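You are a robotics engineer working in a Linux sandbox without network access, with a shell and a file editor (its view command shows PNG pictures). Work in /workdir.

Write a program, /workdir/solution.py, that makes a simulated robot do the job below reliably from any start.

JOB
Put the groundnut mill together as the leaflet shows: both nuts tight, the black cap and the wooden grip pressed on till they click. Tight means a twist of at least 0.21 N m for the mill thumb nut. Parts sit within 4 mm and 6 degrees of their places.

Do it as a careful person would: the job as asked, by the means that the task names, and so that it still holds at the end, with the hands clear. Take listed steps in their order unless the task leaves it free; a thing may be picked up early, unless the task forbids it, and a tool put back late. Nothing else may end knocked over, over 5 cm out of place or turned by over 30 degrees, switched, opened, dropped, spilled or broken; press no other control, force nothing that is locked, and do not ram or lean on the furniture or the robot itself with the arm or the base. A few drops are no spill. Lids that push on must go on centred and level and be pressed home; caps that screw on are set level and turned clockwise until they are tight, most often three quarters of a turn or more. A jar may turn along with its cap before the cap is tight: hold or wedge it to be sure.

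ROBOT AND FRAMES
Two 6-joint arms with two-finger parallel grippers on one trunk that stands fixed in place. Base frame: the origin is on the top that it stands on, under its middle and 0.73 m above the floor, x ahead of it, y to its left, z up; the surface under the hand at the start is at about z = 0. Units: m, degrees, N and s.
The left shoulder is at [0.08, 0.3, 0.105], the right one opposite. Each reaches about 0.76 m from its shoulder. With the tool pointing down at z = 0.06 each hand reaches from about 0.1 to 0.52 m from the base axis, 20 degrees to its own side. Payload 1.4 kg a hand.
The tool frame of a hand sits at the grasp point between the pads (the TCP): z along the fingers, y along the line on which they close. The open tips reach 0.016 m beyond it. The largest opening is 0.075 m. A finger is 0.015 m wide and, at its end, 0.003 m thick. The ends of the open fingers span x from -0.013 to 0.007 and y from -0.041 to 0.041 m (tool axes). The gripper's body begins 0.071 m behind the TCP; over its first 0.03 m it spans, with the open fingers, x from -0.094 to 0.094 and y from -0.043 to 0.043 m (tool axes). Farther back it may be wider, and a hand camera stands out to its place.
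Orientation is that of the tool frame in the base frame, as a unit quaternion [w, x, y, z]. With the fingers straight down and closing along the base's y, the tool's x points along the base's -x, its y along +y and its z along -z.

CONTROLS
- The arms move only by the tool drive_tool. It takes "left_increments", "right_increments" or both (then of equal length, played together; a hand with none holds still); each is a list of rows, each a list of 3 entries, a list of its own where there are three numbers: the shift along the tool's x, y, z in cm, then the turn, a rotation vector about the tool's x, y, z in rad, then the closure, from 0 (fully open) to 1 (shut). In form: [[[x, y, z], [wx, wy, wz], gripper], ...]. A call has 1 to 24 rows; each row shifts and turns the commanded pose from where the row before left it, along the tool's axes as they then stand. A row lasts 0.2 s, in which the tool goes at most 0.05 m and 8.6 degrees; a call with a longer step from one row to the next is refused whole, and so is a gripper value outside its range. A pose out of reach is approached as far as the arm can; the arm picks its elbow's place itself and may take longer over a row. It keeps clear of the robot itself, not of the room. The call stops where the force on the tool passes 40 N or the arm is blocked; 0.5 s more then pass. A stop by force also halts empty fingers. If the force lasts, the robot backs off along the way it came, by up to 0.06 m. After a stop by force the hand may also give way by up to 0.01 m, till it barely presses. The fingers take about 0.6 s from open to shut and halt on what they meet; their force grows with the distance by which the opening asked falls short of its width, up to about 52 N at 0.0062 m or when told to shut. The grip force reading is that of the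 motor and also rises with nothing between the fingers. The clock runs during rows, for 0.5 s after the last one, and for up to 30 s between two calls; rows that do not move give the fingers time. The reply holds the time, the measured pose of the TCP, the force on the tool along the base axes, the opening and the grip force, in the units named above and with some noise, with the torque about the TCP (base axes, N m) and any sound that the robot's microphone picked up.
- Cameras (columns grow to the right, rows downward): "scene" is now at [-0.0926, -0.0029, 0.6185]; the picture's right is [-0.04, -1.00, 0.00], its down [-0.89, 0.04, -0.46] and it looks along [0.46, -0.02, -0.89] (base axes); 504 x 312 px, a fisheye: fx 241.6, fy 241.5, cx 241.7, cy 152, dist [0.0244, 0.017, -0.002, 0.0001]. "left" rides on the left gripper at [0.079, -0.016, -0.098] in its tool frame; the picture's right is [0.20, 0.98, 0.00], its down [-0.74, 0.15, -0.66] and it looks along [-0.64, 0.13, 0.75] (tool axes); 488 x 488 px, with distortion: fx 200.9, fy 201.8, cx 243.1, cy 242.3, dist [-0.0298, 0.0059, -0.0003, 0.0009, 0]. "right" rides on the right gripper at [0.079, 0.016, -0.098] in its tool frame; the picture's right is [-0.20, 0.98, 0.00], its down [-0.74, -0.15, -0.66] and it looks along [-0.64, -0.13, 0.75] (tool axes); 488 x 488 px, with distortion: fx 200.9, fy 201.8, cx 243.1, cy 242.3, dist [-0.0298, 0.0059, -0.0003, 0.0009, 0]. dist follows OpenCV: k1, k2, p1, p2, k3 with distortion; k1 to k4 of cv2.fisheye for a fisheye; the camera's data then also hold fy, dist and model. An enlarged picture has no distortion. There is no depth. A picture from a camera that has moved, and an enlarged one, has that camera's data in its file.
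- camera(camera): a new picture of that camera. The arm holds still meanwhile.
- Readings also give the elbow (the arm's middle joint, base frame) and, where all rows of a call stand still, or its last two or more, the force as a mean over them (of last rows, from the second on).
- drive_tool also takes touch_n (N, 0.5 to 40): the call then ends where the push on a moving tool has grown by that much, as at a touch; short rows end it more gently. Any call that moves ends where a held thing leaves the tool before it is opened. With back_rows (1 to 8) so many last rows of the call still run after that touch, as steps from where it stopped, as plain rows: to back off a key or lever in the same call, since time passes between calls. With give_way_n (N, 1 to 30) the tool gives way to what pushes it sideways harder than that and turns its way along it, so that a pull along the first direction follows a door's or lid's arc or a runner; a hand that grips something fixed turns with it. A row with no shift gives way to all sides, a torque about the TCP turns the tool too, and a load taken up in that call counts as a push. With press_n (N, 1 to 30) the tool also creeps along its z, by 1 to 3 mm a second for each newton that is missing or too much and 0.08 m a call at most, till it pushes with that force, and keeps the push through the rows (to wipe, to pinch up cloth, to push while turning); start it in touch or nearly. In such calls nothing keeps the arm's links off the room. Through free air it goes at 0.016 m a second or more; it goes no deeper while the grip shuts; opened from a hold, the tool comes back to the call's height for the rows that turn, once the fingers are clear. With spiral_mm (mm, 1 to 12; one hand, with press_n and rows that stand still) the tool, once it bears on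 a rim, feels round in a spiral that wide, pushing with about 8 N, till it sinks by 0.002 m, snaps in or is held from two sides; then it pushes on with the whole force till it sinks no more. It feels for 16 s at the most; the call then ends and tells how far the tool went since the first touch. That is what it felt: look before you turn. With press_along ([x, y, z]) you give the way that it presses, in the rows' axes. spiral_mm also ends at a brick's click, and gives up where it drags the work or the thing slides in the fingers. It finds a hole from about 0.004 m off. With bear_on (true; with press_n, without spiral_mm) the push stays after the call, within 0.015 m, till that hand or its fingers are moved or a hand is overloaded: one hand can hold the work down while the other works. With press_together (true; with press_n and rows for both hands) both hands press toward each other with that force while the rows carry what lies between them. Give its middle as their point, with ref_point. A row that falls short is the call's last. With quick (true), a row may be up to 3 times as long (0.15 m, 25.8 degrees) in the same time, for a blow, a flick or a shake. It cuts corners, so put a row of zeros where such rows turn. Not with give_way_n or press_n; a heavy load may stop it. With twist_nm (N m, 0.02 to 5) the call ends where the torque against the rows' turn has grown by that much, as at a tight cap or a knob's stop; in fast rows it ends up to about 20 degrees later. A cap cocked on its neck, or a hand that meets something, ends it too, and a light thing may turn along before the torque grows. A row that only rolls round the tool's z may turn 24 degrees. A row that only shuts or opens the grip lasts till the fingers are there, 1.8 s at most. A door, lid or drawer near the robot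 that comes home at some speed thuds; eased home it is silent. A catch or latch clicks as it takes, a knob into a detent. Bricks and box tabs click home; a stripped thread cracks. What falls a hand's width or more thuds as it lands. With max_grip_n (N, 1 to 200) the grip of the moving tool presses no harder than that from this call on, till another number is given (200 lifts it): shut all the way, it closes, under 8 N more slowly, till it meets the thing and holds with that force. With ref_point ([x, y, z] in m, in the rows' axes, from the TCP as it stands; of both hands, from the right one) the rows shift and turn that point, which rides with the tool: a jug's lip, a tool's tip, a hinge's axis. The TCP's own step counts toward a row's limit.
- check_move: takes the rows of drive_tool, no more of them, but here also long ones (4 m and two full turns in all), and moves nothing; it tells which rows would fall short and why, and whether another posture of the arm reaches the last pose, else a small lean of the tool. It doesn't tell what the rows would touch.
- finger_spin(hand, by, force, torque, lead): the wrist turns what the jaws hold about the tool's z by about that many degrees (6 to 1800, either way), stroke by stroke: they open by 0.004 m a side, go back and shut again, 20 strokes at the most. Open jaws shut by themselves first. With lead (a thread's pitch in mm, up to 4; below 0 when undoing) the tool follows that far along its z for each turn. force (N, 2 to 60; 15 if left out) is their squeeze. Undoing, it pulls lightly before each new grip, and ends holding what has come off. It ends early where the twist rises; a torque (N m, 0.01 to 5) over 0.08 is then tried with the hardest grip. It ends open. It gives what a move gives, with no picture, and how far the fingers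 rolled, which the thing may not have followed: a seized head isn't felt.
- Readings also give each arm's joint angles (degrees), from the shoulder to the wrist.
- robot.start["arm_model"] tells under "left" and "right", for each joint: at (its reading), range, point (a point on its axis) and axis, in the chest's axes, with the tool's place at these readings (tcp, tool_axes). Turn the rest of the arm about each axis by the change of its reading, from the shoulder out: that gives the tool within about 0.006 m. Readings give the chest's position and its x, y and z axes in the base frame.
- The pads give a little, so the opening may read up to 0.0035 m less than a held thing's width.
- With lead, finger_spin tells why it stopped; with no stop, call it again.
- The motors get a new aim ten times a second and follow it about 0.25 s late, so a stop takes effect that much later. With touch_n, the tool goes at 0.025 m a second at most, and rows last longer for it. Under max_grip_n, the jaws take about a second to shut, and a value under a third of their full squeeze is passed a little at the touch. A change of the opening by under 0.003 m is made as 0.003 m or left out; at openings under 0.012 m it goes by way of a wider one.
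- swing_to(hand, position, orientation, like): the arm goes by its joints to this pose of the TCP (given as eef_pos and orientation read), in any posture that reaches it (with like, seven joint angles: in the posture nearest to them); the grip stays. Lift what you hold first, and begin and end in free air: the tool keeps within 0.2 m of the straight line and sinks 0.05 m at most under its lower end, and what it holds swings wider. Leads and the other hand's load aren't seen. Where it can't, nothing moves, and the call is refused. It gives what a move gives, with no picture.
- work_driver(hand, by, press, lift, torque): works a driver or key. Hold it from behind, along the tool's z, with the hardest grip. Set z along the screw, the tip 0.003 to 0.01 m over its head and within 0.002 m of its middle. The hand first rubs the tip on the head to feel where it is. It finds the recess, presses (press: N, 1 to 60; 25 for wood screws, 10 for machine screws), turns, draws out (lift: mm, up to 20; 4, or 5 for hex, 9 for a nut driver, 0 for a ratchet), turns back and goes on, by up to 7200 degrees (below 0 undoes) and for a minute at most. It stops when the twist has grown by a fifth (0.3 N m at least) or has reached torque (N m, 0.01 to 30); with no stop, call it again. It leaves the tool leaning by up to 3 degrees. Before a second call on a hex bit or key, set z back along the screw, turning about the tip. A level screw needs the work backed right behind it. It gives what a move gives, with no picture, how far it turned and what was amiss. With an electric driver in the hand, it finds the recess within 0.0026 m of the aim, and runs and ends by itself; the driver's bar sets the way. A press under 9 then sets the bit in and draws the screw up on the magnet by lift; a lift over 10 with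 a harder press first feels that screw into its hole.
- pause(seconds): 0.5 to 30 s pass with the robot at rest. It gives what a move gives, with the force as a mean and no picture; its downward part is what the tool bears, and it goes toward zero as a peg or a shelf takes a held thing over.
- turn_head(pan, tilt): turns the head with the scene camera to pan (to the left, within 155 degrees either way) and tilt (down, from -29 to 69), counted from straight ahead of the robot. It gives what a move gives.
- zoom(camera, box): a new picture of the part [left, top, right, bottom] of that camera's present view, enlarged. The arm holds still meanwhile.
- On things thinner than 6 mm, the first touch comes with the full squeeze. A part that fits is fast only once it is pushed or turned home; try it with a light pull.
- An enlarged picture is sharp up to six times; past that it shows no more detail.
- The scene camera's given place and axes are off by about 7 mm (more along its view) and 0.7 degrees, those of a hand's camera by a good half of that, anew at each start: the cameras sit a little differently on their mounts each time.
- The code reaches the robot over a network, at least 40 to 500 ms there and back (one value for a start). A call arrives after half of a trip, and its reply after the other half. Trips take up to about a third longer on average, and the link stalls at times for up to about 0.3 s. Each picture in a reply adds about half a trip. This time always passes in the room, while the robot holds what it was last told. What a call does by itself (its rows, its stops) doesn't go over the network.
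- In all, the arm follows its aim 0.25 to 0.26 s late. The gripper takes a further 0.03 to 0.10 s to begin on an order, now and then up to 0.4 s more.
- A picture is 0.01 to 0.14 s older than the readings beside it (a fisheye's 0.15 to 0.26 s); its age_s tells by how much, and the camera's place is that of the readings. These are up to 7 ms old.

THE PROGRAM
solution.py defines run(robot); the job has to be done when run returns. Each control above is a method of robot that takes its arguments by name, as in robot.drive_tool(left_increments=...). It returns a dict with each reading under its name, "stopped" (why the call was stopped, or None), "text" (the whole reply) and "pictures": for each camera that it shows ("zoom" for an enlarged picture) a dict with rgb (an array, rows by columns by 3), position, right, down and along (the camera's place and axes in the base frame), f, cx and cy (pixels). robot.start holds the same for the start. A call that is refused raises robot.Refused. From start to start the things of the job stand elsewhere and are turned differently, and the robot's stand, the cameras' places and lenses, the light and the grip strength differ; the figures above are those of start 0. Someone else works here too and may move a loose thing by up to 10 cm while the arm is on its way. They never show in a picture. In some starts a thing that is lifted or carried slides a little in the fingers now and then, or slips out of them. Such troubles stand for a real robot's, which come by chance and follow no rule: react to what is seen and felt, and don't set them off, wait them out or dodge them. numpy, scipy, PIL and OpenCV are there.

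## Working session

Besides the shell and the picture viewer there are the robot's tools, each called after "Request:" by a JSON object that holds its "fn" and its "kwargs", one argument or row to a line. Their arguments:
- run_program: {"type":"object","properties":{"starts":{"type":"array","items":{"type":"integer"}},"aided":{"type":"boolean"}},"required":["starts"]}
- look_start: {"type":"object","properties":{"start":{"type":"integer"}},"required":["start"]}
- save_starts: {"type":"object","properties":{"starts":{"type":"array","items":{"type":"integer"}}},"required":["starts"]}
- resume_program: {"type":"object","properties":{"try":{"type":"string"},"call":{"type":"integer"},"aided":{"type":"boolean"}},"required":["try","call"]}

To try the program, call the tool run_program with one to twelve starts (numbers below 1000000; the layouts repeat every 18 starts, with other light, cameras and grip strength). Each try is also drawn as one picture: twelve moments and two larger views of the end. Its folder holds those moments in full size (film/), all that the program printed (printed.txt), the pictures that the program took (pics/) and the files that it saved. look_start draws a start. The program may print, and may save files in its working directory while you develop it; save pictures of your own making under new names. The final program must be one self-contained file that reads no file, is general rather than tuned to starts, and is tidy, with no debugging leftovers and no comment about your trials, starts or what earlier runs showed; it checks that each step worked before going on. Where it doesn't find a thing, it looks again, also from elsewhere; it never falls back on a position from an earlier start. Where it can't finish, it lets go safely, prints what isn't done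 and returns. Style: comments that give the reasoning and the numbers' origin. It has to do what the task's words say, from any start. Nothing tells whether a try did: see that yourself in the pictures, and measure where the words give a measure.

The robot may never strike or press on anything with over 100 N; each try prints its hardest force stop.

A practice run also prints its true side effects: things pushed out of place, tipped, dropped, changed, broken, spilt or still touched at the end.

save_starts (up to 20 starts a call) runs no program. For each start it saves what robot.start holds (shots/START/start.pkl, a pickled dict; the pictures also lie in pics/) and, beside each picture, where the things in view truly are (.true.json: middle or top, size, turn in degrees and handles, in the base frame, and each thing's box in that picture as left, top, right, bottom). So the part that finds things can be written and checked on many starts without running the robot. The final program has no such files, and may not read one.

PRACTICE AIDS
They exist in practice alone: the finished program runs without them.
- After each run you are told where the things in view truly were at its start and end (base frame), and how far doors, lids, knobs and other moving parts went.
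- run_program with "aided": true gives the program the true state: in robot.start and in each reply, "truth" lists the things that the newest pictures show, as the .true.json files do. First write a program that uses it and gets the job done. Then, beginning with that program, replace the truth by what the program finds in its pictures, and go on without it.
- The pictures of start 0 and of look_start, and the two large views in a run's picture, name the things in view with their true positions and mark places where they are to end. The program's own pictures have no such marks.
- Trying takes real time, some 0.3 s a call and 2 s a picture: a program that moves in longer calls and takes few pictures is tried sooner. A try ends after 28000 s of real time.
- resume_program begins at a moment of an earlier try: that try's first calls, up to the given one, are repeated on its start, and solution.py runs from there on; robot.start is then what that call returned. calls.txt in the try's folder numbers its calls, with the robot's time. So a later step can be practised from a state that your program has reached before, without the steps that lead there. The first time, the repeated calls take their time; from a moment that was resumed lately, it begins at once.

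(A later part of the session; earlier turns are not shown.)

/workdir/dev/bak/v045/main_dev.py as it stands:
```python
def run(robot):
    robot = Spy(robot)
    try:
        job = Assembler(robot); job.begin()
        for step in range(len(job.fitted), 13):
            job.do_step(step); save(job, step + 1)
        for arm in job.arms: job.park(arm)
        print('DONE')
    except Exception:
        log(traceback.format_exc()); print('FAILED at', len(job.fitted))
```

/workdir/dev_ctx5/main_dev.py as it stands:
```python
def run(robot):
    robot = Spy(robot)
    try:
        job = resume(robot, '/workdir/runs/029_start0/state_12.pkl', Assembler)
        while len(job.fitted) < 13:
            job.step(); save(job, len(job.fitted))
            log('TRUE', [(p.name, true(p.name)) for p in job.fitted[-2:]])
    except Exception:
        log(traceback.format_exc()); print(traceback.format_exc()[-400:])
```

```bash
cd /workdir/dev && cat harness.py main_dev.py lg pic
```

```text
# ======================= development harness (not in the final file)
import pickle, time, os, sys, traceback
np.set_printoptions(linewidth=200, suppress=True, precision=2)
LOG = open('log.txt', 'w')
def log(*a):
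    print(f'[{Count.n}]', *a, file=LOG, flush=True)
class Count:
    n = 0
    last = -1
    arm = None
    truth = []
NAMES = {'bowl': 'paste bowl', 'spindle': 'mill spindle', 'worm': 'feed worm', 'hopper': 'mill hopper', 'bridge': 'bridge bar', 'collar': 'spacer collar', 'crank': 'mill crank', 'nut': 'mill thumb nut', 'cap': 'spindle cap', 'grip': 'crank grip', 'lower burr': 'lower burr', 'upper burr': 'upper burr'}
def true(name):
    return ' '.join(f"{[round(c * 1000) for c in t['centre']]} yaw {t['yaw']:.0f} tilt {t['tilt']}" for t in Count.truth if t['name'] == NAMES[name])
class Spy:
    def __init__(s, r): s.r = r; s.start = r.start; s.Refused = r.Refused
    def __getattr__(s, k):
        f = getattr(s.r, k)
        def g(**kw):
            out = f(**kw); Count.n += 1
            if out.get('truth'):
                tr = out['truth']; Count.truth = tr['things'] if isinstance(tr, dict) else tr
            if k == 'zoom' and 'heard' in out['text']: log('   zoom heard', out['text'].partition('heard:')[2].partition('\n')[0])
            if k == 'drive_tool':
                h = 'left' if 'left_increments' in kw else 'right'
                extra = [l for l in out['text'].split('\n') if not l.startswith(('stops so far', 'left_', 'right_', 'time_s', 'chest', 'head pan', 'left joints', 'right joints'))]
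                log('   drive', h[0], len(kw[h + '_increments']), {a: b for a, b in kw.items() if 'incr' not in a} or '', np.array(out[h + '_eef_pos']) * 1000,
                    'F', np.round(out[h + '_wrist_force']).astype(int), 'M', np.array(out[h + '_wrist_torque']), 'o %.1f' % (out[h + '_opening'] * 1000), 'g %.0f' % out[h + '_grip_force'], (out['stopped'] or '').split(';')[0][15:], ' '.join(extra).split('stopped in row')[0][:200])
            return out
        return g
def overlay(view, scene, others=()):
    im = view.rgb.copy()
    for i, (s, T) in enumerate(scene):
        p, a = visible_edges(view, s, T, [x for j, x in enumerate(scene) if j != i] + list(others), 7)
        for u in (view.project(p) if len(p) else []): cv2.circle(im, tuple(np.round(u * 16).astype(int)), 12, (0, 255, 0), -1, cv2.LINE_AA, 4)
    return im
DUMP = open('views.pkl', 'wb')
def report(who, view, solids, T, sup, P, others, pivot):
    m = hull_of(solids).mean(0) if pivot is None else pivot
    name = next((k for k, v in KINDS.items() if v.solids is solids), 'stand' if solids[0] is STAND[0] else 'peg')
    log('   ', who, name, 'sup %.2f' % sup, 'd', (carry(T, m) - carry(P, m)) * 1000, 'r', turn_of(T @ inverse(P)) / DEG)
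    cv2.imwrite(f'f{Count.n:04d}_{who}_{name.replace(" ", "")}.jpg', overlay(view, [(solids, T)], others)[..., ::-1])
    nm = lambda s: next((k for k, v in KINDS.items() if v.solids is s), None) or ('stand' if s[0] is STAND[0] else 'spindle' if len(s) < 3 else (abs(s[1].top[0, 1]) + 0.0006) * 2)
    pickle.dump(dict(n=Count.n, who=who, name=name, png=cv2.imencode('.png', view.rgb)[1], focal=view.focal, centre=view.centre, eye=view.eye, T=T, sup=sup, P=P, arm=Count.arm,
                     others=[(nm(s), X) for s, X in others], truth=Count.truth), DUMP); DUMP.flush()
def caller():
    who = sys._getframe(2)
    while who.f_code.co_name.startswith('<'): who = who.f_back
    return who.f_code.co_name
_fit = fit
def fit(views, solids, T, others=(), spread=(5 * MM, 3 * DEG), prior=None, reach=4 * MM, pivot=None):
    out = _fit(views, solids, T, others, spread, prior, reach, pivot)
    if caller() not in ('judged', 'find_stand', 'locate', 'get_bearings', 'rise_of', 'see_hexagon'):
        report(caller(), views[0], solids, out[0], out[1], T if prior is None else prior, others, pivot)
    return out
_locate = locate
def locate(view, solids, T, others, spread, reach, pivot=None, wide=False):
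    out = _locate(view, solids, T, others, spread, reach, pivot, wide)
    report(caller(), view, solids, out[0], out[1], T, others, pivot); return out
_travel = Table.travel
def travel(s, arm, goal, gap=None):
    t = time.time(); _travel(s, arm, goal, gap); log('travel', arm.side, 'q', np.round(arm.q / DEG), 't %.1f' % (time.time() - t))
Table.travel = travel
def wrap_method(cls, name, after):
    f = getattr(cls, name)
    def g(s, *a, **k):
        out = f(s, *a, **k); after(s, out, *a); return out
    setattr(cls, name, g)
def _obs(s, T, *a):
    p = s.hold.part
    log('  OBS', p.name, (T[:3, 3] - s.stand[:3, 3]) * 1000, 'lean', T[:2, 2] / DEG, 'yaw %.1f' % (yaw_of(T) / DEG), 'TRUE', true(p.name))
wrap_method(Fitter, 'observe', _obs)
_take = Fitter.take_hold
def take(s, part, m):
    T = m.source @ m.grasp.start; Z = m.target @ m.grasp.tool
    f = lambda T: 'head %.0f tilt %.0f' % (np.arctan2(-T[0, 1], T[1, 1]) / DEG, np.arccos(-T[2, 2]) / DEG)
    log('=== TAKE', part.name, m.arm.side, 'merit %.2f' % m.merit, 'at', part.middle * 1000, f(T), '->', f(Z), 'pt', m.grasp.point * 1000, 'twist %.0f' % (m.twist / DEG), 'skew %.0f' % (length(turn_of(inverse(m.grasp.start) @ m.grasp.tool)) / DEG), 'SEAT' if m.seat else m.target[:2, 3] * 1000); return _take(s, part, m)
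Fitter.take_hold = take
wrap_method(Fitter, 'see_peg', lambda s, d, *a: log('  PEG', d * 1000, 'TRUE', true('spindle')))
wrap_method(Fitter, 'lower', lambda s, ok, goal, *a: log('  LOWERED', ok, '%.1f' % ((s.hold.pose - goal)[2, 3] / MM)))
def _rise(s, r, arm, part, *a):
    if r is None: return log('  RISE', part.name, 'ABSENT', 'TRUE', true(part.name))
    log('  RISE', part.name, '%.1f' % (r / MM), 'sup %.2f' % edge_strengths(Count.view, part.kind.solids, shifted(part.T, r * UP), s.scene(part) + [arm.hand()]).mean(), 'TRUE', true(part.name))
    cv2.imwrite(f'f{Count.n:04d}_inspect.jpg', overlay(Count.view, [(part.kind.solids, shifted(part.T, r * UP))], s.scene(part))[..., ::-1])
wrap_method(Fitter, 'rise_of', _rise)
wrap_method(Assembler, 'see_handle', lambda s, T, arm: log('  HANDLE', (inverse(arm.tool) @ T @ [PIN * MM, 0, 0.0356, 1])[:3] / MM, turn_of(inverse(s.stand @ SEATS[CRANK].place) @ T) / DEG, true('crank')))
wrap_method(Assembler, 'see_hexagon', lambda s, o: log('  HEX %.0f' % (yaw_of(s.fitted[1].T) / DEG), true('spindle')))
wrap_method(Assembler, 'widest_swivel', lambda s, o, n: log('SWIVEL', o[0].side, len(o[1]) * 7, '%.0f' % (np.arccos(-o[1][0, 2, 2]) / DEG)))
wrap_method(Assembler, 'best_fork', lambda s, o, *a: log('FORK', o[0].side, len(o[1]), 'astray %.0f' % (s.astray / DEG), 'head %.0f tilt %.0f' % (np.arctan2(-o[1][0][0, 1], o[1][0][1, 1]) / DEG, np.arccos(-o[1][0][2, 2]) / DEG)))
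wrap_method(Arm, 'learn', lambda s, o, *a: log('   learn', s.side, s.offsets / DEG, s.drift * 1000, turn_of(s.bias) / DEG))
def _surv(s, o):
    log('SURVEY', s.stand[:2, 3] * 1000, [(p.name, np.round(p.middle[:2] * 1000).astype(int).tolist()) for p in s.loose])
    log('TRUTH', [(t['name'], [round(c * 1000) for c in t['centre']], t['tilt']) for t in Count.truth])
wrap_method(Table, 'survey', _surv)
def _head(s, v, *a):
    pickle.dump(dict(rgb=v.rgb, focal=v.focal, centre=v.centre, eye=v.eye, truth=Count.truth), open(f'head{Count.n:04d}.pkl', 'wb'))
wrap_method(Table, 'head_view', _head); wrap_method(Table, 'second_eye', _head)
wrap_method(Table, 'centre_frame', lambda s, o: log('CENTRED', s.stand[:2, 3] * 1000, [a.drift * 1000 for a in s.arms]))
_print = print
def print(*a, **k):
    if 'file' not in k and a and str(a[0]).startswith('Mishap'):
        log('TROUBLE', *a[1:], '' if isinstance(a[1], (Trouble, Mistaken)) else traceback.format_exc()); return _print(Count.n, str(a[1])[:60], end='; ')
    _print(*a, **k)
_look = Arm.look
def look(s, *a):
    Count.view = _look(s, *a); Count.arm = (s.side, s.q.copy(), s.linkage.tool(s.q), s.mount, s.opening); return Count.view
Arm.look = look
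wrap_method(Arm, 'send', lambda s, o, *a: log('   sag', (s.aim - s.q) / DEG, 'q', s.q / DEG))
def pack(job):
    P = lambda p: p and (p.name, p.T)
    arms = [{k: v for k, v in a.__dict__.items() if k not in ('robot', 'linkage', 'reply', 'lens')} for a in job.arms]
    d = {k: v for k, v in job.__dict__.items() if k not in ('robot', 'arms', 'loose', 'fitted', 'hold', 'head', 'move', 'mishaps', 'lost')}
    lens = lambda v: {k: x for k, x in v.__dict__.items() if k not in ('rgb', 'log')}
    return dict(d=d, arms=arms, links=[a.linkage.__dict__ for a in job.arms], lenses=[lens(a.lens) for a in job.arms], loose=[P(p) for p in job.loose], fitted=[P(p) for p in job.fitted], head=lens(job.head), n=Count.n)
def unpack(S, robot, cls):
    def make(c, d):
        o = c.__new__(c); o.__dict__.update(d); return o
    job = make(cls, S['d']); job.robot = robot; job.hold = None; job.sounds = []
    job.arms = [make(Arm, dict(a, robot=robot, sounds=job.sounds, linkage=make(Linkage, k), lens=make(View, l))) for a, k, l in zip(S['arms'], S['links'], S['lenses'])]
    job.loose = [Part(*p) for p in S['loose']]; job.fitted = [Part(*p) for p in S['fitted']]
    job.head = make(View, S['head'])
    job.mishaps = []
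    for k, v in dict(lost=[], blind=0, daring=0.0, fixtures=cKDTree(job.clutter)).items(): job.__dict__.setdefault(k, v)
    job.sounds += ["snap"] * (len(job.fitted) > CAP)
    for a in job.arms:
        if not hasattr(a, 'offsets'):
            a.offsets = np.zeros(6); a.sightings = []; a.bias, a.drift = a.at_mill; a.at_mill = None
    Count.n = S['n']; return job
def save(job, tag):
    pickle.dump(pack(job), open(f'state_{tag}.pkl', 'wb')); log('#### saved', tag, 'cpu %.0f' % time.process_time())
def resume(robot, path, cls):
    return unpack(pickle.load(open(path, 'rb')), robot, cls)
wrap_method(Assembler, 'do_step', lambda s, o, step: save(s, step + 1))
_run = run
def run(robot):
    _run(Spy(robot))
#!/bin/bash
# lg RUN [from] [to] [grep -v pattern]
d=$(ls -d /workdir/runs/$1* | head -1)
awk -F'[][]' -v a=${2:-0} -v b=${3:-99999} '$2+0>=a && $2+0<=b' $d/log.txt | grep -Ev "${4:-  drive|get_bearings|see_hold|travel|   sag}" | sed 's/  */ /g' | cut -c1-${W:-170}
#!/usr/bin/env python
# pic RUN size cols pattern...
import sys,glob,cv2
sys.path.insert(0,'/workdir/dev'); from mont import mont
d=sorted(glob.glob('/workdir/runs/'+sys.argv[1]+'*'))[0]
fs=[f for p in sys.argv[4:] for f in sorted(glob.glob(d+'/'+p+'*'))]
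mont([cv2.imread(f)[...,::-1] for f in fs],int(sys.argv[3]),int(sys.argv[2]),'/tmp/m.png',[f.split('/')[-1][:-4] for f in fs]); print(len(fs))
```

Request:
{"fn": "run_program", "kwargs": {
  "starts": [76,79,81,85,87,88,89,99,103,105,106,107],
  "aided": true
}}

```text
start 76: the program ran to its end; ended at 1772 s after 754 calls; force stops 0; side effects: none; picture: runs/051_start76/film.png
truly, at the start (base frame, m): paste bowl middle [0.406, 0.247, 0.017], turned -85.0 degrees; mill spindle middle [0.471, -0.175, 0.1], turned -87.0 degrees; lower burr middle [0.302, -0.255, 0.008], turned 0.0 degrees; upper burr middle [0.394, -0.276, 0.011], turned 158.0 degrees; feed worm middle [0.228, -0.092, 0.017], turned 117.0 degrees; mill hopper middle [0.24, 0.256, 0.026], turned 4.0 degrees; bridge bar middle [0.159, 0.137, 0.007], turned 158.0 degrees; spacer collar middle [0.07, -0.036, 0.015], turned -109.0 degrees; mill crank middle [0.488, 0.044, 0.021], turned 75.0 degrees; mill thumb nut middle [0.24, 0.001, 0.01], turned 78.0 degrees; mill thumb nut middle [0.359, -0.124, 0.01], turned -127.0 degrees; spindle cap middle [0.184, -0.225, 0.01], turned -28.0 degrees; crank grip middle [0.476, -0.071, 0.014], turned -129.0 degrees; little burner cap middle [0.425, -0.385, 0.008], turned -90.0 degrees; spindle holder middle [0.471, -0.175, 0.023], turned -87.0 degrees; burner crown middle [0.425, -0.48, 0.011], turned -90.0 degrees
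truly, at the end (base frame, m): paste bowl middle [0.355, 0.021, 0.047], turned -105.0 degrees; lower burr middle [0.355, 0.02, 0.07], turned 18.0 degrees; upper burr middle [0.355, 0.02, 0.088], turned -153.0 degrees; feed worm middle [0.355, 0.02, 0.115], turned 101.0 degrees; mill hopper middle [0.356, 0.02, 0.12], turned -90.0 degrees; bridge bar middle [0.356, 0.02, 0.153], turned 90.0 degrees; spacer collar middle [0.356, 0.019, 0.175], turned 146.0 degrees; mill crank middle [0.356, -0.027, 0.209], turned -90.0 degrees; mill thumb nut middle [0.355, -0.052, 0.169], turned 9.0 degrees; mill thumb nut middle [0.355, 0.092, 0.169], turned -142.0 degrees; spindle cap middle [0.356, 0.018, 0.216], turned 82.0 degrees; crank grip middle [0.357, -0.075, 0.229], turned 176.0 degrees
164 the worm is not where it was; 512 the collar could not be lifted: it was out of reach; The mill is together.

start 79: the program ran to its end; ended at 1477 s after 821 calls; force stops 0; side effects: none; picture: runs/051_start79/film.png
truly, at the start (base frame, m): paste bowl middle [0.486, 0.328, 0.017], turned -54.0 degrees; mill spindle middle [0.53, -0.115, 0.1], turned -88.0 degrees; lower burr middle [0.345, -0.094, 0.008], turned 8.0 degrees; upper burr middle [0.166, -0.015, 0.011], turned -20.0 degrees; feed worm middle [0.458, -0.143, 0.017], turned -91.0 degrees; mill hopper middle [0.248, 0.302, 0.026], turned 6.0 degrees; bridge bar middle [0.167, 0.099, 0.007], turned 16.0 degrees; spacer collar middle [0.461, -0.096, 0.015], turned 93.0 degrees; mill crank middle [0.526, 0.156, 0.021], turned -60.0 degrees; mill thumb nut middle [0.248, -0.124, 0.01], turned -176.0 degrees; mill thumb nut middle [0.587, -0.271, 0.01], turned -170.0 degrees; spindle cap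 middle [0.291, -0.245, 0.01], turned 84.0 degrees; crank grip middle [0.343, -0.19, 0.014], turned -144.0 degrees; little burner cap middle [0.475, -0.335, 0.008], turned -90.0 degrees; square pan support middle [0.32, -0.385, 0.023], turned -90.0 degrees; burner crown middle [0.475, -0.43, 0.011], turned -90.0 degrees
truly, at the end (base frame, m): paste bowl middle [0.406, 0.071, 0.047], turned -85.0 degrees; lower burr middle [0.406, 0.07, 0.07], turned 18.0 degrees; upper burr middle [0.406, 0.07, 0.088], turned 31.0 degrees; feed worm middle [0.406, 0.07, 0.115], turned -81.0 degrees; mill hopper middle [0.405, 0.07, 0.12], turned -90.0 degrees; bridge bar middle [0.405, 0.071, 0.153], turned 90.0 degrees; spacer collar middle [0.406, 0.07, 0.175], turned 43.0 degrees; mill crank middle [0.406, 0.024, 0.209], turned -89.0 degrees; mill thumb nut middle [0.405, -0.002, 0.169], turned 176.0 degrees; mill thumb nut middle [0.405, 0.142, 0.169], turned -87.0 degrees; spindle cap middle [0.405, 0.07, 0.216], turned 77.0 degrees; crank grip middle [0.407, -0.024, 0.23], turned -180.0 degrees
The mill is together.

start 81: the program ran to its end; ended at 1843 s after 789 calls; force stops 0; side effects: none; picture: runs/051_start81/film.png
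truly, at the start (base frame, m): paste bowl middle [0.428, 0.279, 0.017], turned 67.0 degrees; mill spindle middle [0.382, -0.245, 0.1], turned -123.0 degrees; lower burr middle [0.115, -0.143, 0.008], turned 173.0 degrees; upper burr middle [0.394, -0.134, 0.011], turned -115.0 degrees; feed worm middle [0.186, 0.127, 0.017], turned 166.0 degrees; mill hopper middle [0.259, 0.27, 0.026], turned 91.0 degrees; bridge bar middle [0.152, -0.003, 0.007], turned 99.0 degrees; spacer collar middle [0.265, -0.117, 0.015], turned -1.0 degrees; mill crank middle [0.402, 0.168, 0.021], turned -9.0 degrees; mill thumb nut middle [0.475, 0.051, 0.01], turned 77.0 degrees; mill thumb nut middle [0.26, -0.29, 0.01], turned -61.0 degrees; spindle cap middle [0.491, -0.287, 0.01], turned -21.0 degrees; crank grip middle [0.284, -0.181, 0.014], turned -168.0 degrees; spindle holder middle [0.382, -0.245, 0.023], turned -123.0 degrees; little burner cap middle [0.425, -0.385, 0.008], turned -90.0 degrees; burner crown middle [0.425, -0.48, 0.011], turned -90.0 degrees
truly, at the end (base frame, m): paste bowl middle [0.355, 0.02, 0.047], turned 37.0 degrees; lower burr middle [0.355, 0.02, 0.07], turned -147.0 degrees; upper burr middle [0.355, 0.02, 0.088], turned -107.0 degrees; feed worm middle [0.355, 0.02, 0.115], turned 146.0 degrees; mill hopper middle [0.356, 0.02, 0.12], turned 90.0 degrees; bridge bar middle [0.355, 0.02, 0.153], turned 90.0 degrees; spacer collar middle [0.356, 0.02, 0.175], turned 65.0 degrees; mill crank middle [0.355, -0.027, 0.209], turned -91.0 degrees; mill thumb nut middle [0.355, 0.092, 0.169], turned 81.0 degrees; mill thumb nut middle [0.355, -0.052, 0.169], turned 41.0 degrees; spindle cap middle [0.356, 0.019, 0.216], turned 11.0 degrees; crank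 grip middle [0.355, -0.075, 0.229], turned -163.0 degrees
220 the hopper binds on its way down; The mill is together.

start 85: the program ran to its end; ended at 1999 s after 1064 calls; force stops 0; side effects: none; picture: runs/051_start85/film.png
truly, at the start (base frame, m): paste bowl middle [0.497, 0.353, 0.017], turned 142.0 degrees; mill spindle middle [0.484, -0.051, 0.1], turned -94.0 degrees; lower burr middle [0.123, 0.064, 0.008], turned 23.0 degrees; upper burr middle [0.354, -0.127, 0.011], turned -169.0 degrees; feed worm middle [0.21, 0.091, 0.017], turned -77.0 degrees; mill hopper middle [0.294, 0.343, 0.026], turned -150.0 degrees; bridge bar middle [0.28, 0.156, 0.007], turned 95.0 degrees; spacer collar middle [0.59, -0.206, 0.015], turned 46.0 degrees; mill crank middle [0.56, 0.172, 0.021], turned -85.0 degrees; mill thumb nut middle [0.403, -0.053, 0.01], turned 106.0 degrees; mill thumb nut middle [0.172, -0.09, 0.01], turned 38.0 degrees; spindle cap middle [0.307, -0.216, 0.01], turned -30.0 degrees; crank grip middle [0.273, -0.096, 0.014], turned 82.0 degrees; square pan support middle [0.32, -0.335, 0.023], turned -90.0 degrees; little burner cap middle [0.475, -0.285, 0.008], turned -90.0 degrees; burner crown middle [0.475, -0.38, 0.011], turned -90.0 degrees
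truly, at the end (base frame, m): paste bowl middle [0.405, 0.121, 0.047], turned 112.0 degrees; lower burr middle [0.406, 0.12, 0.07], turned 40.0 degrees; upper burr middle [0.405, 0.12, 0.088], turned -140.0 degrees; feed worm middle [0.405, 0.121, 0.115], turned -96.0 degrees; mill hopper middle [0.405, 0.12, 0.12], turned 90.0 degrees; bridge bar middle [0.405, 0.121, 0.153], turned 90.0 degrees; spacer collar middle [0.405, 0.12, 0.175], turned 148.0 degrees; mill crank middle [0.407, 0.073, 0.209], turned -89.0 degrees; mill thumb nut middle [0.405, 0.192, 0.169], turned 99.0 degrees; mill thumb nut middle [0.405, 0.048, 0.169], turned 51.0 degrees; spindle cap middle [0.406, 0.119, 0.216], turned -57.0 degrees; crank grip middle [0.408, 0.026, 0.229], turned 177.0 degrees
14 the stand does not show; 124 the spindle binds on its way down; 131 the left hand has caught on something; 144 the left hand has caught on something; 328 the left arm was stopped on its way: stopped in row 8 (left ; 371 the fingertips do not find the table; 439 the hopper has slipped out of the fingers; 786 the collar lies otherwise than it seemed; 790 the collar is not where it was; The mill is together.

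start 87: the program ran to its end; ended at 1690 s after 1013 calls; force stops 0; side effects: none; picture: runs/051_start87/film.png
truly, at the start (base frame, m): paste bowl middle [0.517, 0.312, 0.017], turned -89.0 degrees; mill spindle middle [0.453, -0.172, 0.1], turned -88.0 degrees; lower burr middle [0.253, -0.071, 0.008], turned 175.0 degrees; upper burr middle [0.164, -0.179, 0.011], turned -93.0 degrees; feed worm middle [0.28, 0.068, 0.017], turned -163.0 degrees; mill hopper middle [0.23, 0.296, 0.026], turned 126.0 degrees; bridge bar middle [0.211, 0.083, 0.007], turned 78.0 degrees; spacer collar middle [0.459, -0.091, 0.015], turned 156.0 degrees; mill crank middle [0.541, 0.099, 0.021], turned 65.0 degrees; mill thumb nut middle [0.553, -0.153, 0.01], turned 99.0 degrees; mill thumb nut middle [0.538, -0.031, 0.01], turned -51.0 degrees; spindle cap middle [0.395, -0.078, 0.01], turned -127.0 degrees; crank grip middle [0.3, -0.226, 0.014], turned -170.0 degrees; little burner cap middle [0.475, -0.335, 0.008], turned -90.0 degrees; square pan support middle [0.32, -0.385, 0.023], turned -90.0 degrees; spindle holder middle [0.453, -0.172, 0.023], turned -88.0 degrees
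truly, at the end (base frame, m): paste bowl middle [0.406, 0.07, 0.047], turned -108.0 degrees; lower burr middle [0.406, 0.07, 0.07], turned -168.0 degrees; upper burr middle [0.405, 0.07, 0.088], turned -31.0 degrees; feed worm middle [0.405, 0.071, 0.115], turned -140.0 degrees; mill hopper middle [0.406, 0.07, 0.12], turned 90.0 degrees; bridge bar middle [0.405, 0.071, 0.153], turned 90.0 degrees; spacer collar middle [0.406, 0.07, 0.175], turned 173.0 degrees; mill crank middle [0.407, 0.024, 0.209], turned -88.0 degrees; mill thumb nut middle [0.405, 0.142, 0.169], turned 144.0 degrees; mill thumb nut middle [0.405, -0.002, 0.169], turned -41.0 degrees; spindle cap middle [0.405, 0.069, 0.216], turned 9.0 degrees; crank grip middle [0.409, -0.024, 0.23], turned -179.0 degrees
221 the left hand has caught on something; 446 the nut does not go on; The mill is together.

start 88: the program ran to its end; ended at 2378 s after 998 calls; force stops 0; side effects: none; picture: runs/051_start88/film.png
truly, at the start (base frame, m): paste bowl middle [0.415, 0.504, 0.017], turned -118.0 degrees; mill spindle middle [0.43, 0.064, 0.1], turned -70.0 degrees; lower burr middle [0.177, 0.112, 0.008], turned 53.0 degrees; upper burr middle [0.288, 0.095, 0.011], turned 27.0 degrees; feed worm middle [0.169, 0.279, 0.017], turned -91.0 degrees; mill hopper middle [0.206, 0.495, 0.026], turned -24.0 degrees; bridge bar middle [0.292, 0.275, 0.007], turned -81.0 degrees; spacer collar middle [0.528, 0.136, 0.015], turned -143.0 degrees; mill crank middle [0.524, 0.315, 0.021], turned -91.0 degrees; mill thumb nut middle [0.393, -0.042, 0.01], turned -53.0 degrees; mill thumb nut middle [0.194, 0.227, 0.01], turned 147.0 degrees; spindle cap middle [0.177, 0.006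, 0.01], turned -103.0 degrees; crank grip middle [0.265, -0.005, 0.014], turned 112.0 degrees; mill stand middle [0.405, 0.27, 0.089], turned -90.0 degrees; burner crown middle [0.475, -0.23, 0.011], turned -90.0 degrees; one-ring cooker middle [0.448, -0.42, 0.04], turned -90.0 degrees
truly, at the end (base frame, m): paste bowl middle [0.405, 0.27, 0.047], turned -159.0 degrees; mill spindle middle [0.404, 0.269, 0.124], turned 31.0 degrees; lower burr middle [0.406, 0.27, 0.07], turned -157.0 degrees; upper burr middle [0.405, 0.27, 0.088], turned 67.0 degrees; feed worm middle [0.405, 0.27, 0.115], turned -26.0 degrees; mill hopper middle [0.406, 0.269, 0.12], turned -90.0 degrees; bridge bar middle [0.405, 0.27, 0.153], turned -91.0 degrees; spacer collar middle [0.404, 0.269, 0.175], turned -132.0 degrees; mill crank middle [0.404, 0.223, 0.209], turned -90.0 degrees; mill thumb nut middle [0.405, 0.342, 0.169], turned -32.0 degrees; mill thumb nut middle [0.405, 0.198, 0.169], turned 125.0 degrees; spindle cap middle [0.404, 0.268, 0.216], turned 18.0 degrees; crank grip middle [0.404, 0.175, 0.229], turned -178.0 degrees
190 the worm is not where it was; The mill is together.

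start 89: the program ran to its end; ended at 1555 s after 900 calls; force stops 0; side effects: none; picture: runs/051_start89/film.png
truly, at the start (base frame, m): paste bowl middle [0.494, 0.271, 0.017], turned 113.0 degrees; mill spindle middle [0.51, -0.102, 0.1], turned -76.0 degrees; lower burr middle [0.382, -0.225, 0.008], turned -170.0 degrees; upper burr middle [0.285, -0.242, 0.011], turned -104.0 degrees; feed worm middle [0.177, -0.156, 0.017], turned 44.0 degrees; mill hopper middle [0.296, 0.298, 0.026], turned -133.0 degrees; bridge bar middle [0.195, 0.018, 0.007], turned -137.0 degrees; spacer collar middle [0.301, -0.029, 0.015], turned -42.0 degrees; mill crank middle [0.535, 0.105, 0.021], turned -79.0 degrees; mill thumb nut middle [0.279, -0.101, 0.01], turned -102.0 degrees; mill thumb nut middle [0.534, -0.201, 0.01], turned -133.0 degrees; spindle cap middle [0.406, -0.115, 0.01], turned -178.0 degrees; crank grip middle [0.243, -0.155, 0.014], turned 172.0 degrees; little burner cap middle [0.475, -0.335, 0.008], turned -90.0 degrees; square pan support middle [0.32, -0.385, 0.023], turned -90.0 degrees; burner crown middle [0.475, -0.43, 0.011], turned -90.0 degrees
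truly, at the end (base frame, m): paste bowl middle [0.407, 0.07, 0.047], turned 92.0 degrees; lower burr middle [0.404, 0.07, 0.07], turned -120.0 degrees; upper burr middle [0.405, 0.071, 0.088], turned -42.0 degrees; feed worm middle [0.405, 0.07, 0.115], turned 58.0 degrees; mill hopper middle [0.405, 0.069, 0.12], turned 90.0 degrees; bridge bar middle [0.405, 0.071, 0.153], turned -90.0 degrees; spacer collar middle [0.405, 0.07, 0.175], turned -53.0 degrees; mill crank middle [0.406, 0.024, 0.209], turned -89.0 degrees; mill thumb nut middle [0.405, 0.142, 0.169], turned -74.0 degrees; mill thumb nut middle [0.405, -0.002, 0.169], turned -116.0 degrees; spindle cap middle [0.405, 0.07, 0.216], turned 159.0 degrees; crank grip middle [0.407, -0.024, 0.23], turned -124.0 degrees
22 the bowl is not where it was; 679 the left arm was stopped on its way: stopped in row 9 (left ; The mill is together.

start 99: the program ran to its end; ended at 1556 s after 806 calls; force stops 0; side effects: none; picture: runs/051_start99/film.png
truly, at the start (base frame, m): paste bowl middle [0.428, 0.279, 0.017], turned 67.0 degrees; mill spindle middle [0.382, -0.245, 0.1], turned -123.0 degrees; lower burr middle [0.115, -0.143, 0.008], turned 173.0 degrees; upper burr middle [0.394, -0.134, 0.011], turned -115.0 degrees; feed worm middle [0.186, 0.127, 0.017], turned 166.0 degrees; mill hopper middle [0.259, 0.27, 0.026], turned 91.0 degrees; bridge bar middle [0.152, -0.003, 0.007], turned 99.0 degrees; spacer collar middle [0.265, -0.117, 0.015], turned -1.0 degrees; mill crank middle [0.402, 0.168, 0.021], turned -9.0 degrees; mill thumb nut middle [0.475, 0.051, 0.01], turned 77.0 degrees; mill thumb nut middle [0.26, -0.29, 0.01], turned -61.0 degrees; spindle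 cap middle [0.491, -0.287, 0.01], turned -21.0 degrees; crank grip middle [0.284, -0.181, 0.014], turned -168.0 degrees; spindle holder middle [0.382, -0.245, 0.023], turned -123.0 degrees; little burner cap middle [0.425, -0.385, 0.008], turned -90.0 degrees; burner crown middle [0.425, -0.48, 0.011], turned -90.0 degrees
truly, at the end (base frame, m): paste bowl middle [0.354, 0.02, 0.047], turned 36.0 degrees; lower burr middle [0.355, 0.02, 0.07], turned -146.0 degrees; upper burr middle [0.355, 0.02, 0.088], turned -107.0 degrees; feed worm middle [0.355, 0.021, 0.115], turned 145.0 degrees; mill hopper middle [0.355, 0.021, 0.12], turned 90.0 degrees; bridge bar middle [0.355, 0.021, 0.153], turned 90.0 degrees; spacer collar middle [0.355, 0.02, 0.175], turned 44.0 degrees; mill crank middle [0.355, -0.026, 0.209], turned -89.0 degrees; mill thumb nut middle [0.355, 0.092, 0.169], turned 80.0 degrees; mill thumb nut middle [0.355, -0.052, 0.169], turned 45.0 degrees; spindle cap middle [0.355, 0.019, 0.216], turned -11.0 degrees; crank grip middle [0.356, -0.074, 0.229], turned -180.0 degrees
The mill is together.

start 103: the program ran to its end; ended at 1818 s after 844 calls; force stops 0; side effects: none; picture: runs/051_start103/film.png
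truly, at the start (base frame, m): paste bowl middle [0.497, 0.353, 0.017], turned 142.0 degrees; mill spindle middle [0.484, -0.051, 0.1], turned -94.0 degrees; lower burr middle [0.123, 0.064, 0.008], turned 23.0 degrees; upper burr middle [0.354, -0.127, 0.011], turned -169.0 degrees; feed worm middle [0.21, 0.091, 0.017], turned -77.0 degrees; mill hopper middle [0.294, 0.343, 0.026], turned -150.0 degrees; bridge bar middle [0.28, 0.156, 0.007], turned 95.0 degrees; spacer collar middle [0.59, -0.206, 0.015], turned 46.0 degrees; mill crank middle [0.56, 0.172, 0.021], turned -85.0 degrees; mill thumb nut middle [0.403, -0.053, 0.01], turned 106.0 degrees; mill thumb nut middle [0.172, -0.09, 0.01], turned 38.0 degrees; spindle cap middle [0.307, -0.216, 0.01], turned -30.0 degrees; crank grip middle [0.273, -0.096, 0.014], turned 82.0 degrees; square pan support middle [0.32, -0.335, 0.023], turned -90.0 degrees; little burner cap middle [0.475, -0.285, 0.008], turned -90.0 degrees; burner crown middle [0.475, -0.38, 0.011], turned -90.0 degrees
truly, at the end (base frame, m): paste bowl middle [0.405, 0.121, 0.047], turned 101.0 degrees; lower burr middle [0.406, 0.121, 0.07], turned 103.0 degrees; upper burr middle [0.405, 0.121, 0.088], turned -143.0 degrees; feed worm middle [0.405, 0.12, 0.115], turned -54.0 degrees; mill hopper middle [0.405, 0.12, 0.12], turned 90.0 degrees; bridge bar middle [0.405, 0.12, 0.153], turned 91.0 degrees; spacer collar middle [0.406, 0.12, 0.175], turned 121.0 degrees; mill crank middle [0.406, 0.073, 0.209], turned -90.0 degrees; mill thumb nut middle [0.405, 0.192, 0.169], turned 101.0 degrees; mill thumb nut middle [0.405, 0.048, 0.169], turned 50.0 degrees; spindle cap middle [0.405, 0.119, 0.216], turned -32.0 degrees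; crank grip middle [0.406, 0.025, 0.229], turned 146.0 degrees
22 the bowl is not where it was; The mill is together.

start 105: the program ran to its end; ended at 1878 s after 1082 calls; force stops 0; side effects: none; picture: runs/051_start105/film.png
truly, at the start (base frame, m): paste bowl middle [0.517, 0.312, 0.017], turned -89.0 degrees; mill spindle middle [0.453, -0.172, 0.1], turned -88.0 degrees; lower burr middle [0.253, -0.071, 0.008], turned 175.0 degrees; upper burr middle [0.164, -0.179, 0.011], turned -93.0 degrees; feed worm middle [0.28, 0.068, 0.017], turned -163.0 degrees; mill hopper middle [0.23, 0.296, 0.026], turned 126.0 degrees; bridge bar middle [0.211, 0.083, 0.007], turned 78.0 degrees; spacer collar middle [0.459, -0.091, 0.015], turned 156.0 degrees; mill crank middle [0.541, 0.099, 0.021], turned 65.0 degrees; mill thumb nut middle [0.553, -0.153, 0.01], turned 99.0 degrees; mill thumb nut middle [0.538, -0.031, 0.01], turned -51.0 degrees; spindle cap middle [0.395, -0.078, 0.01], turned -127.0 degrees; crank grip middle [0.3, -0.226, 0.014], turned -170.0 degrees; little burner cap middle [0.475, -0.335, 0.008], turned -90.0 degrees; square pan support middle [0.32, -0.385, 0.023], turned -90.0 degrees; spindle holder middle [0.453, -0.172, 0.023], turned -88.0 degrees
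truly, at the end (base frame, m): paste bowl middle [0.406, 0.07, 0.047], turned -129.0 degrees; lower burr middle [0.405, 0.07, 0.07], turned -140.0 degrees; upper burr middle [0.405, 0.07, 0.088], turned -42.0 degrees; feed worm middle [0.405, 0.07, 0.115], turned -141.0 degrees; mill hopper middle [0.405, 0.07, 0.12], turned 89.0 degrees; bridge bar middle [0.405, 0.071, 0.153], turned 90.0 degrees; spacer collar middle [0.405, 0.07, 0.175], turned 132.0 degrees; mill crank middle [0.406, 0.024, 0.209], turned -88.0 degrees; mill thumb nut middle [0.405, 0.142, 0.169], turned 161.0 degrees; mill thumb nut middle [0.405, -0.002, 0.169], turned -33.0 degrees; spindle cap middle [0.405, 0.069, 0.216], turned -42.0 degrees; crank grip middle [0.407, -0.024, 0.23], turned 170.0 degrees
321 the hopper does not go on; 425 the nut is not where it was; The mill is together.

start 106: the program ran to its end; ended at 1693 s after 790 calls; force stops 0; side effects: none; picture: runs/051_start106/film.png
truly, at the start (base frame, m): paste bowl middle [0.415, 0.504, 0.017], turned -118.0 degrees; mill spindle middle [0.43, 0.064, 0.1], turned -70.0 degrees; lower burr middle [0.177, 0.112, 0.008], turned 53.0 degrees; upper burr middle [0.288, 0.095, 0.011], turned 27.0 degrees; feed worm middle [0.169, 0.279, 0.017], turned -91.0 degrees; mill hopper middle [0.206, 0.495, 0.026], turned -24.0 degrees; bridge bar middle [0.292, 0.275, 0.007], turned -81.0 degrees; spacer collar middle [0.528, 0.136, 0.015], turned -143.0 degrees; mill crank middle [0.524, 0.315, 0.021], turned -91.0 degrees; mill thumb nut middle [0.393, -0.042, 0.01], turned -53.0 degrees; mill thumb nut middle [0.194, 0.227, 0.01], turned 147.0 degrees; spindle cap middle [0.177, 0.006, 0.01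], turned -103.0 degrees; crank grip middle [0.265, -0.005, 0.014], turned 112.0 degrees; mill stand middle [0.405, 0.27, 0.089], turned -90.0 degrees; burner crown middle [0.475, -0.23, 0.011], turned -90.0 degrees; one-ring cooker middle [0.448, -0.42, 0.04], turned -90.0 degrees
truly, at the end (base frame, m): paste bowl middle [0.404, 0.27, 0.047], turned -157.0 degrees; mill spindle middle [0.405, 0.27, 0.124], turned 29.0 degrees; lower burr middle [0.405, 0.271, 0.07], turned -167.0 degrees; upper burr middle [0.405, 0.271, 0.088], turned 67.0 degrees; feed worm middle [0.405, 0.271, 0.115], turned -78.0 degrees; mill hopper middle [0.405, 0.271, 0.12], turned -90.0 degrees; bridge bar middle [0.405, 0.271, 0.153], turned -90.0 degrees; spacer collar middle [0.405, 0.27, 0.175], turned -131.0 degrees; mill crank middle [0.404, 0.224, 0.209], turned -91.0 degrees; mill thumb nut middle [0.405, 0.198, 0.169], turned -45.0 degrees; mill thumb nut middle [0.405, 0.342, 0.169], turned 148.0 degrees; spindle cap middle [0.405, 0.27, 0.216], turned 23.0 degrees; crank grip middle [0.404, 0.176, 0.23], turned 162.0 degrees
The mill is together.

start 107: the program ran to its end; ended at 1915 s after 973 calls; force stops 0; side effects: none; picture: runs/051_start107/film.png
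truly, at the start (base frame, m): paste bowl middle [0.494, 0.271, 0.017], turned 113.0 degrees; mill spindle middle [0.51, -0.102, 0.1], turned -76.0 degrees; lower burr middle [0.382, -0.225, 0.008], turned -170.0 degrees; upper burr middle [0.285, -0.242, 0.011], turned -104.0 degrees; feed worm middle [0.177, -0.156, 0.017], turned 44.0 degrees; mill hopper middle [0.296, 0.298, 0.026], turned -133.0 degrees; bridge bar middle [0.195, 0.018, 0.007], turned -137.0 degrees; spacer collar middle [0.301, -0.029, 0.015], turned -42.0 degrees; mill crank middle [0.535, 0.105, 0.021], turned -79.0 degrees; mill thumb nut middle [0.279, -0.101, 0.01], turned -102.0 degrees; mill thumb nut middle [0.534, -0.201, 0.01], turned -133.0 degrees; spindle cap middle [0.406, -0.115, 0.01], turned -178.0 degrees; crank grip middle [0.243, -0.155, 0.014], turned 172.0 degrees; little burner cap middle [0.475, -0.335, 0.008], turned -90.0 degrees; square pan support middle [0.32, -0.385, 0.023], turned -90.0 degrees; burner crown middle [0.475, -0.43, 0.011], turned -90.0 degrees
truly, at the end (base frame, m): paste bowl middle [0.406, 0.071, 0.047], turned 101.0 degrees; lower burr middle [0.405, 0.071, 0.07], turned -135.0 degrees; upper burr middle [0.405, 0.07, 0.088], turned -54.0 degrees; feed worm middle [0.405, 0.07, 0.115], turned 18.0 degrees; mill hopper middle [0.405, 0.07, 0.12], turned 90.0 degrees; bridge bar middle [0.405, 0.07, 0.153], turned -91.0 degrees; spacer collar middle [0.406, 0.069, 0.175], turned -30.0 degrees; mill crank middle [0.407, 0.022, 0.209], turned -89.0 degrees; mill thumb nut middle [0.405, 0.142, 0.169], turned -87.0 degrees; mill thumb nut middle [0.405, -0.002, 0.169], turned -126.0 degrees; spindle cap middle [0.406, 0.068, 0.216], turned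 160.0 degrees; crank grip middle [0.408, -0.025, 0.229], turned -168.0 degrees
771 the left hand's camera does not make out the stand; 815 the grip is not where it was; The mill is together.
```

```bash
cd /workdir/dev; ./lg 051_start85 95 150 'get_bearings|see_hold|   sag' | head -120
```

```text
[95] drive l 2 [398.3 120. 204.2] F [-2 0 -3] M [ 0.02 -0.13 0.06] o 9.4 g 53 
[96] learn left [ 1.57 -0.21 -0.24 2.51 5.13 -7.11] [-1.66 -4.46 -1.62] [-2.62 0.01 2.33]
[97] second_eye stand sup 0.35 d [-1.33 -0.7 1.06] r [ 0.02 -0.03 -0.04]
[97] OBS spindle [-0.2 -0.69 64.73] lean [0.18 0.31] yaw -19.2 TRUE [408, 119, 155] yaw -111 tilt 1
[98] drive l 4 [400.3 119.5 192.1] F [-5 2 -5] M [-0.01 -0.04 0. ] o 9.4 g 53 
[99] learn left [ 1.48 -0.23 -0.27 2.52 5.18 -7.19] [-1.16 -2.84 -1.42] [-2.43 0.07 2.01]
[100] second_eye stand sup 0.35 d [-1.21 -0.68 0.36] r [ 0.01 -0.02 -0.03]
[100] OBS spindle [-1.98 1.33 60.58] lean [ 2.52 -0.39] yaw -19.2 TRUE [409, 120, 143] yaw -111 tilt 3
[101] drive l 4 [402.1 119.3 188.2] F [-6 2 -5] M [-0.01 -0.06 0.04] o 9.4 g 53 
[102] learn left [ 1.45 -0.22 -0.26 2.53 5.19 -7.22] [-1.11 -3.12 -1.61] [-2.32 0.09 1.94]
[103] second_eye stand sup 0.35 d [-1.31 -0.7 0.9 ] r [ 0.02 -0.02 -0.03]
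[103] OBS spindle [-2.18 1.77 56.59] lean [ 3.36 -0.9 ] yaw -19.2 TRUE [410, 119, 139] yaw -111 tilt 3
[104] drive l 7 {'touch_n': 12} [398.8 117.6 172. ] F [0 1 0] M [-0.12 -0.24 -0.02] o 9.4 g 53 7 (left hand): the force on the tool changed by as much as was asked 
[105] learn left [ 2.82 -0.13 -0.22 2.47 4.78 -5.9 ] [ -3.8 -10.08 -1.61] [-2.6 0.12 1.62]
[106] second_eye stand sup 0.33 d [-1.27 -0.72 0.94] r [ 0.01 -0. -0.02]
[106] OBS spindle [-2.53 1.53 40.6 ] lean [ 2.37 -1.31] yaw -19.3 TRUE [408, 119, 124] yaw -112 tilt 3
[107] drive l 2 [394.8 120.4 172.4] F [ 2 -1 3] M [0.11 0.24 0.09] o 9.4 g 53 
[108] learn left [ 3.07 -0.1 -0.17 2.44 4.65 -5.67] [ -5.33 -13.27 -2.02] [-2.72 0.02 1.88]
[109] second_eye stand sup 0.35 d [-0.93 -0.7 0.79] r [ 0.02 -0.02 -0.02]
[109] OBS spindle [-1.91 0.68 40.59] lean [ 0.02 -0.82] yaw -20.0 TRUE [405, 119, 124] yaw -112 tilt 0
[110] drive l 3 {'touch_n': 16} [398.4 119.2 170.9] F [-5 2 9] M [0.36 0.39 0.03] o 9.4 g 53 
[111] learn left [ 3.28 -0.16 -0.23 2.41 4.53 -5.49] [ -5.78 -13.87 -0.92] [-2.71 -0.15 2.14]
[112] second_eye stand sup 0.35 d [-1.01 -0.7 0.5 ] r [ 0.04 -0.01 -0.03]
[112] OBS spindle [-1.73 0.62 40.47] lean [ 1.88 -1.02] yaw -20.1 TRUE [408, 119, 124] yaw -113 tilt 2
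[113] drive l 2 [396.3 120.7 171.6] F [-1 0 8] M [ 0.35 0.39 -0.04] o 9.4 g 53 
[114] learn left [ 3.47 -0.12 -0.2 2.44 4.43 -5.32] [ -5.84 -15.03 -1.44] [-2.64 0.03 2.3 ]
[115] second_eye stand sup 0.34 d [-0.86 -0.7 0.52] r [ 0.04 -0.01 -0.03]
[115] OBS spindle [-3.25 0.66 40.31] lean [ 1.69 -0.48] yaw -19.9 TRUE [407, 120, 124] yaw -112 tilt 1
[116] drive l 3 {'touch_n': 20} [398.6 119.6 170.4] F [-5 3 10] M [ 0.29 0.42 -0.01] o 9.4 g 53 
[117] learn left [ 3.85 -0.12 -0.21 2.44 4.22 -4.98] [ -6.59 -17.12 -1.06] [-2.68 -0.1 2.38]
[118] second_eye stand sup 0.38 d [-3.35 -1.1 -5.02] r [-0.06 0.04 -0.01]
[118] OBS spindle [ 8.47 -2.36 40.42] lean [-2.64 0.46] yaw -19.8 TRUE [408, 119, 124] yaw -113 tilt 2
[119] drive l 2 [398.4 121.1 171.2] F [-2 0 -3] M [-0.2 -0.48 0.05] o 9.4 g 53 
[120] learn left [ 3.63 -0.1 -0.18 2.45 4.34 -5.17] [ -6.22 -16.03 -1.66] [-2.76 -0.12 2.35]
[121] second_eye stand sup 0.34 d [-0.85 -0.67 0.45] r [ 0.05 -0.01 -0.02]
[121] OBS spindle [-3.05 1.05 40.31] lean [ 2.71 -0.35] yaw -19.7 TRUE [408, 120, 124] yaw -112 tilt 2
[122] drive l 3 {'touch_n': 24} [397. 119.9 170.1] F [-1 2 9] M [ 0.14 0.47 -0.05] o 9.4 g 53 
[123] learn left [ 6.53 -0.02 -0.12 2.5 3.13 -2.49] [-11.53 -31.16 -0.48] [-1.58 -0.16 0.93]
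[124] second_eye stand sup 0.33 d [-0.93 -0.68 0.46] r [ 0.06 -0.01 -0.01]
[124] OBS spindle [-1.88 0.8 39.76] lean [ 2.11 -0.53] yaw -19.6 TRUE [408, 120, 124] yaw -112 tilt 2
[124] LOWERED False 7.8
[124] TROUBLE the spindle binds on its way down 
[125] drive l 5 [393.8 121.8 198.9] F [ 4 -2 -6] M [-0.36 -0.41 -0.05] o 9.4 g 53 
[126] drive l 4 [390.3 123.2 198. ] F [ 5 -2 3] M [0.04 0.05 0.08] o 9.4 g 53 
[126] travel left q [-26. 114. 120. 14. -6. 2.] t 3.4
[127] learn left [ 6.49 -0.01 -0.09 2.53 3.16 -2.53] [-12.82 -33.45 -1.8 ] [-1.68 0.35 0.83]
[128] second_eye stand sup 0.35 d [-0.88 -0.68 0.09] r [ 0.01 -0.01 -0.03]
[128] OBS spindle [-9.99 1.66 64.7 ] lean [ 2.08 -0.58] yaw -20.2 TRUE [402, 121, 149] yaw -113 tilt 2
[129] drive l 2 [391.8 123.7 193.6] F [-2 -1 2] M [ 0.13 0.25 -0.01] o 9.4 g 54 
[130] drive l 2 [391.7 124.4 190.7] F [-2 -1 2] M [ 0.18 0.49 -0.01] o 9.4 g 53 
[131] drive l 1 [391.3 124.4 189.9] F [ 3 -2 1] M [ 0. 0.15 -0.01] o 9.4 g 53 
[131] TROUBLE the left hand has caught on something 
[132] drive l 3 [394.2 124.5 214.3] F [ 0 -1 -5] M [-0.1 -0.06 -0.07] o 9.4 g 53 
[133] drive l 9 [394.9 118.3 204.5] F [-2 3 -5] M [ 0. -0.02 -0.06] o 9.4 g 53 
[133] travel left q [-38. 111. 116. 15. 24. -10.] t 2.4
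[134] learn left [ 7.85 0.09 0. 2.72 2.51 -1.39] [-12.4 -39.85 -2.45] [-1.18 0.63 0.59]
[135] second_eye stand sup 0.33 d [-0.51 -0.63 -0.14] r [ 0.05 -0. -0.01]
[135] OBS spindle [ 0.35 2.2 72.98] lean [ 0.61 -0.63] yaw 0.1 TRUE [410, 122, 157] yaw -93 tilt 3
[136] drive l 2 [395.5 117.2 202.8] F [ 4 -3 3] M [ 0.15 0.13 -0.06] o 9.4 g 53 
[137] drive l 2 [394.1 116.7 201.9] F [-1 1 2] M [ 0.04 -0.02 0.01] o 9.4 g 53 
[138] drive l 2 [392.8 117.2 201.3] F [0 0 6] M [0.08 0.11 0.08] o 9.4 g 54 
[139] drive l 2 [391.9 118.7 200.5] F [ 1 -3 7] M [0.12 0.2 0.05] o 9.4 g 52 
[140] learn left [ 7.8 0.05 -0.06 2.72 2.56 -1.42] [-11.92 -40.11 -0.95] [-1.31 0.17 0.78]
[141] second_eye stand sup 0.33 d [-0.17 -0.71 -0.31] r [ 0.02 -0.01 -0.03]
[141] OBS spindle [ 3.61 -0.94 70.8 ] lean [-1.83 0.84] yaw 0.8 TRUE [409, 121, 155] yaw -92 tilt 6
[142] drive l 2 [394.7 116.6 200.3] F [-5 2 6] M [0.16 0.18 0.11] o 9.4 g 54 
[143] drive l 2 [394.3 116.8 200. ] F [ 0 -1 8] M [0.2 0.03 0.08] o 9.4 g 53 
[144] drive l 1 [394.1 115.1 199.5] F [1 0 5] M [ 0.1 -0.17 -0.02] o 9.4 g 53 
[144] TROUBLE the left hand has caught on something 
[145] drive l 2 [391.4 116.4 202. ] F [ 2 -1 1] M [-0.04 -0.17 0.02] o 9.4 g 52 
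[146] drive l 20 [390.1 130.7 200.5] F [-1 -1 0] M [ 0. -0.02 0.06] o 9.4 g 53 
[146] travel left q [-13. 110. 116. 17. -36. 15.] t 7.8
[147] learn left [ 8.5 0.01 -0.05 2.57 2.08 -0.95] [-17.11 -42.34 0.45] [-0.46 -0.39 0.14]
[148] second_eye stand sup 0.35 d [-1.05 -0.74 -0.01] r [ 0.02 -0.01 -0.03]
[148] OBS spindle [-5.29 0.21 70.09] lean [-2.15 2.55] yaw -40.7 TRUE [400, 123, 154] yaw -133 tilt 3
[149] drive l 3 [397.9 123.3 193.9] F [-4 1 -5] M [-0.14 -0.2 -0.02] o 9.4 g 53 
[150] drive l 2 [398.7 124.1 194.3] F [4 0 2] M [ 0.01 0.15 -0.01] o 9.4 g 53 
```

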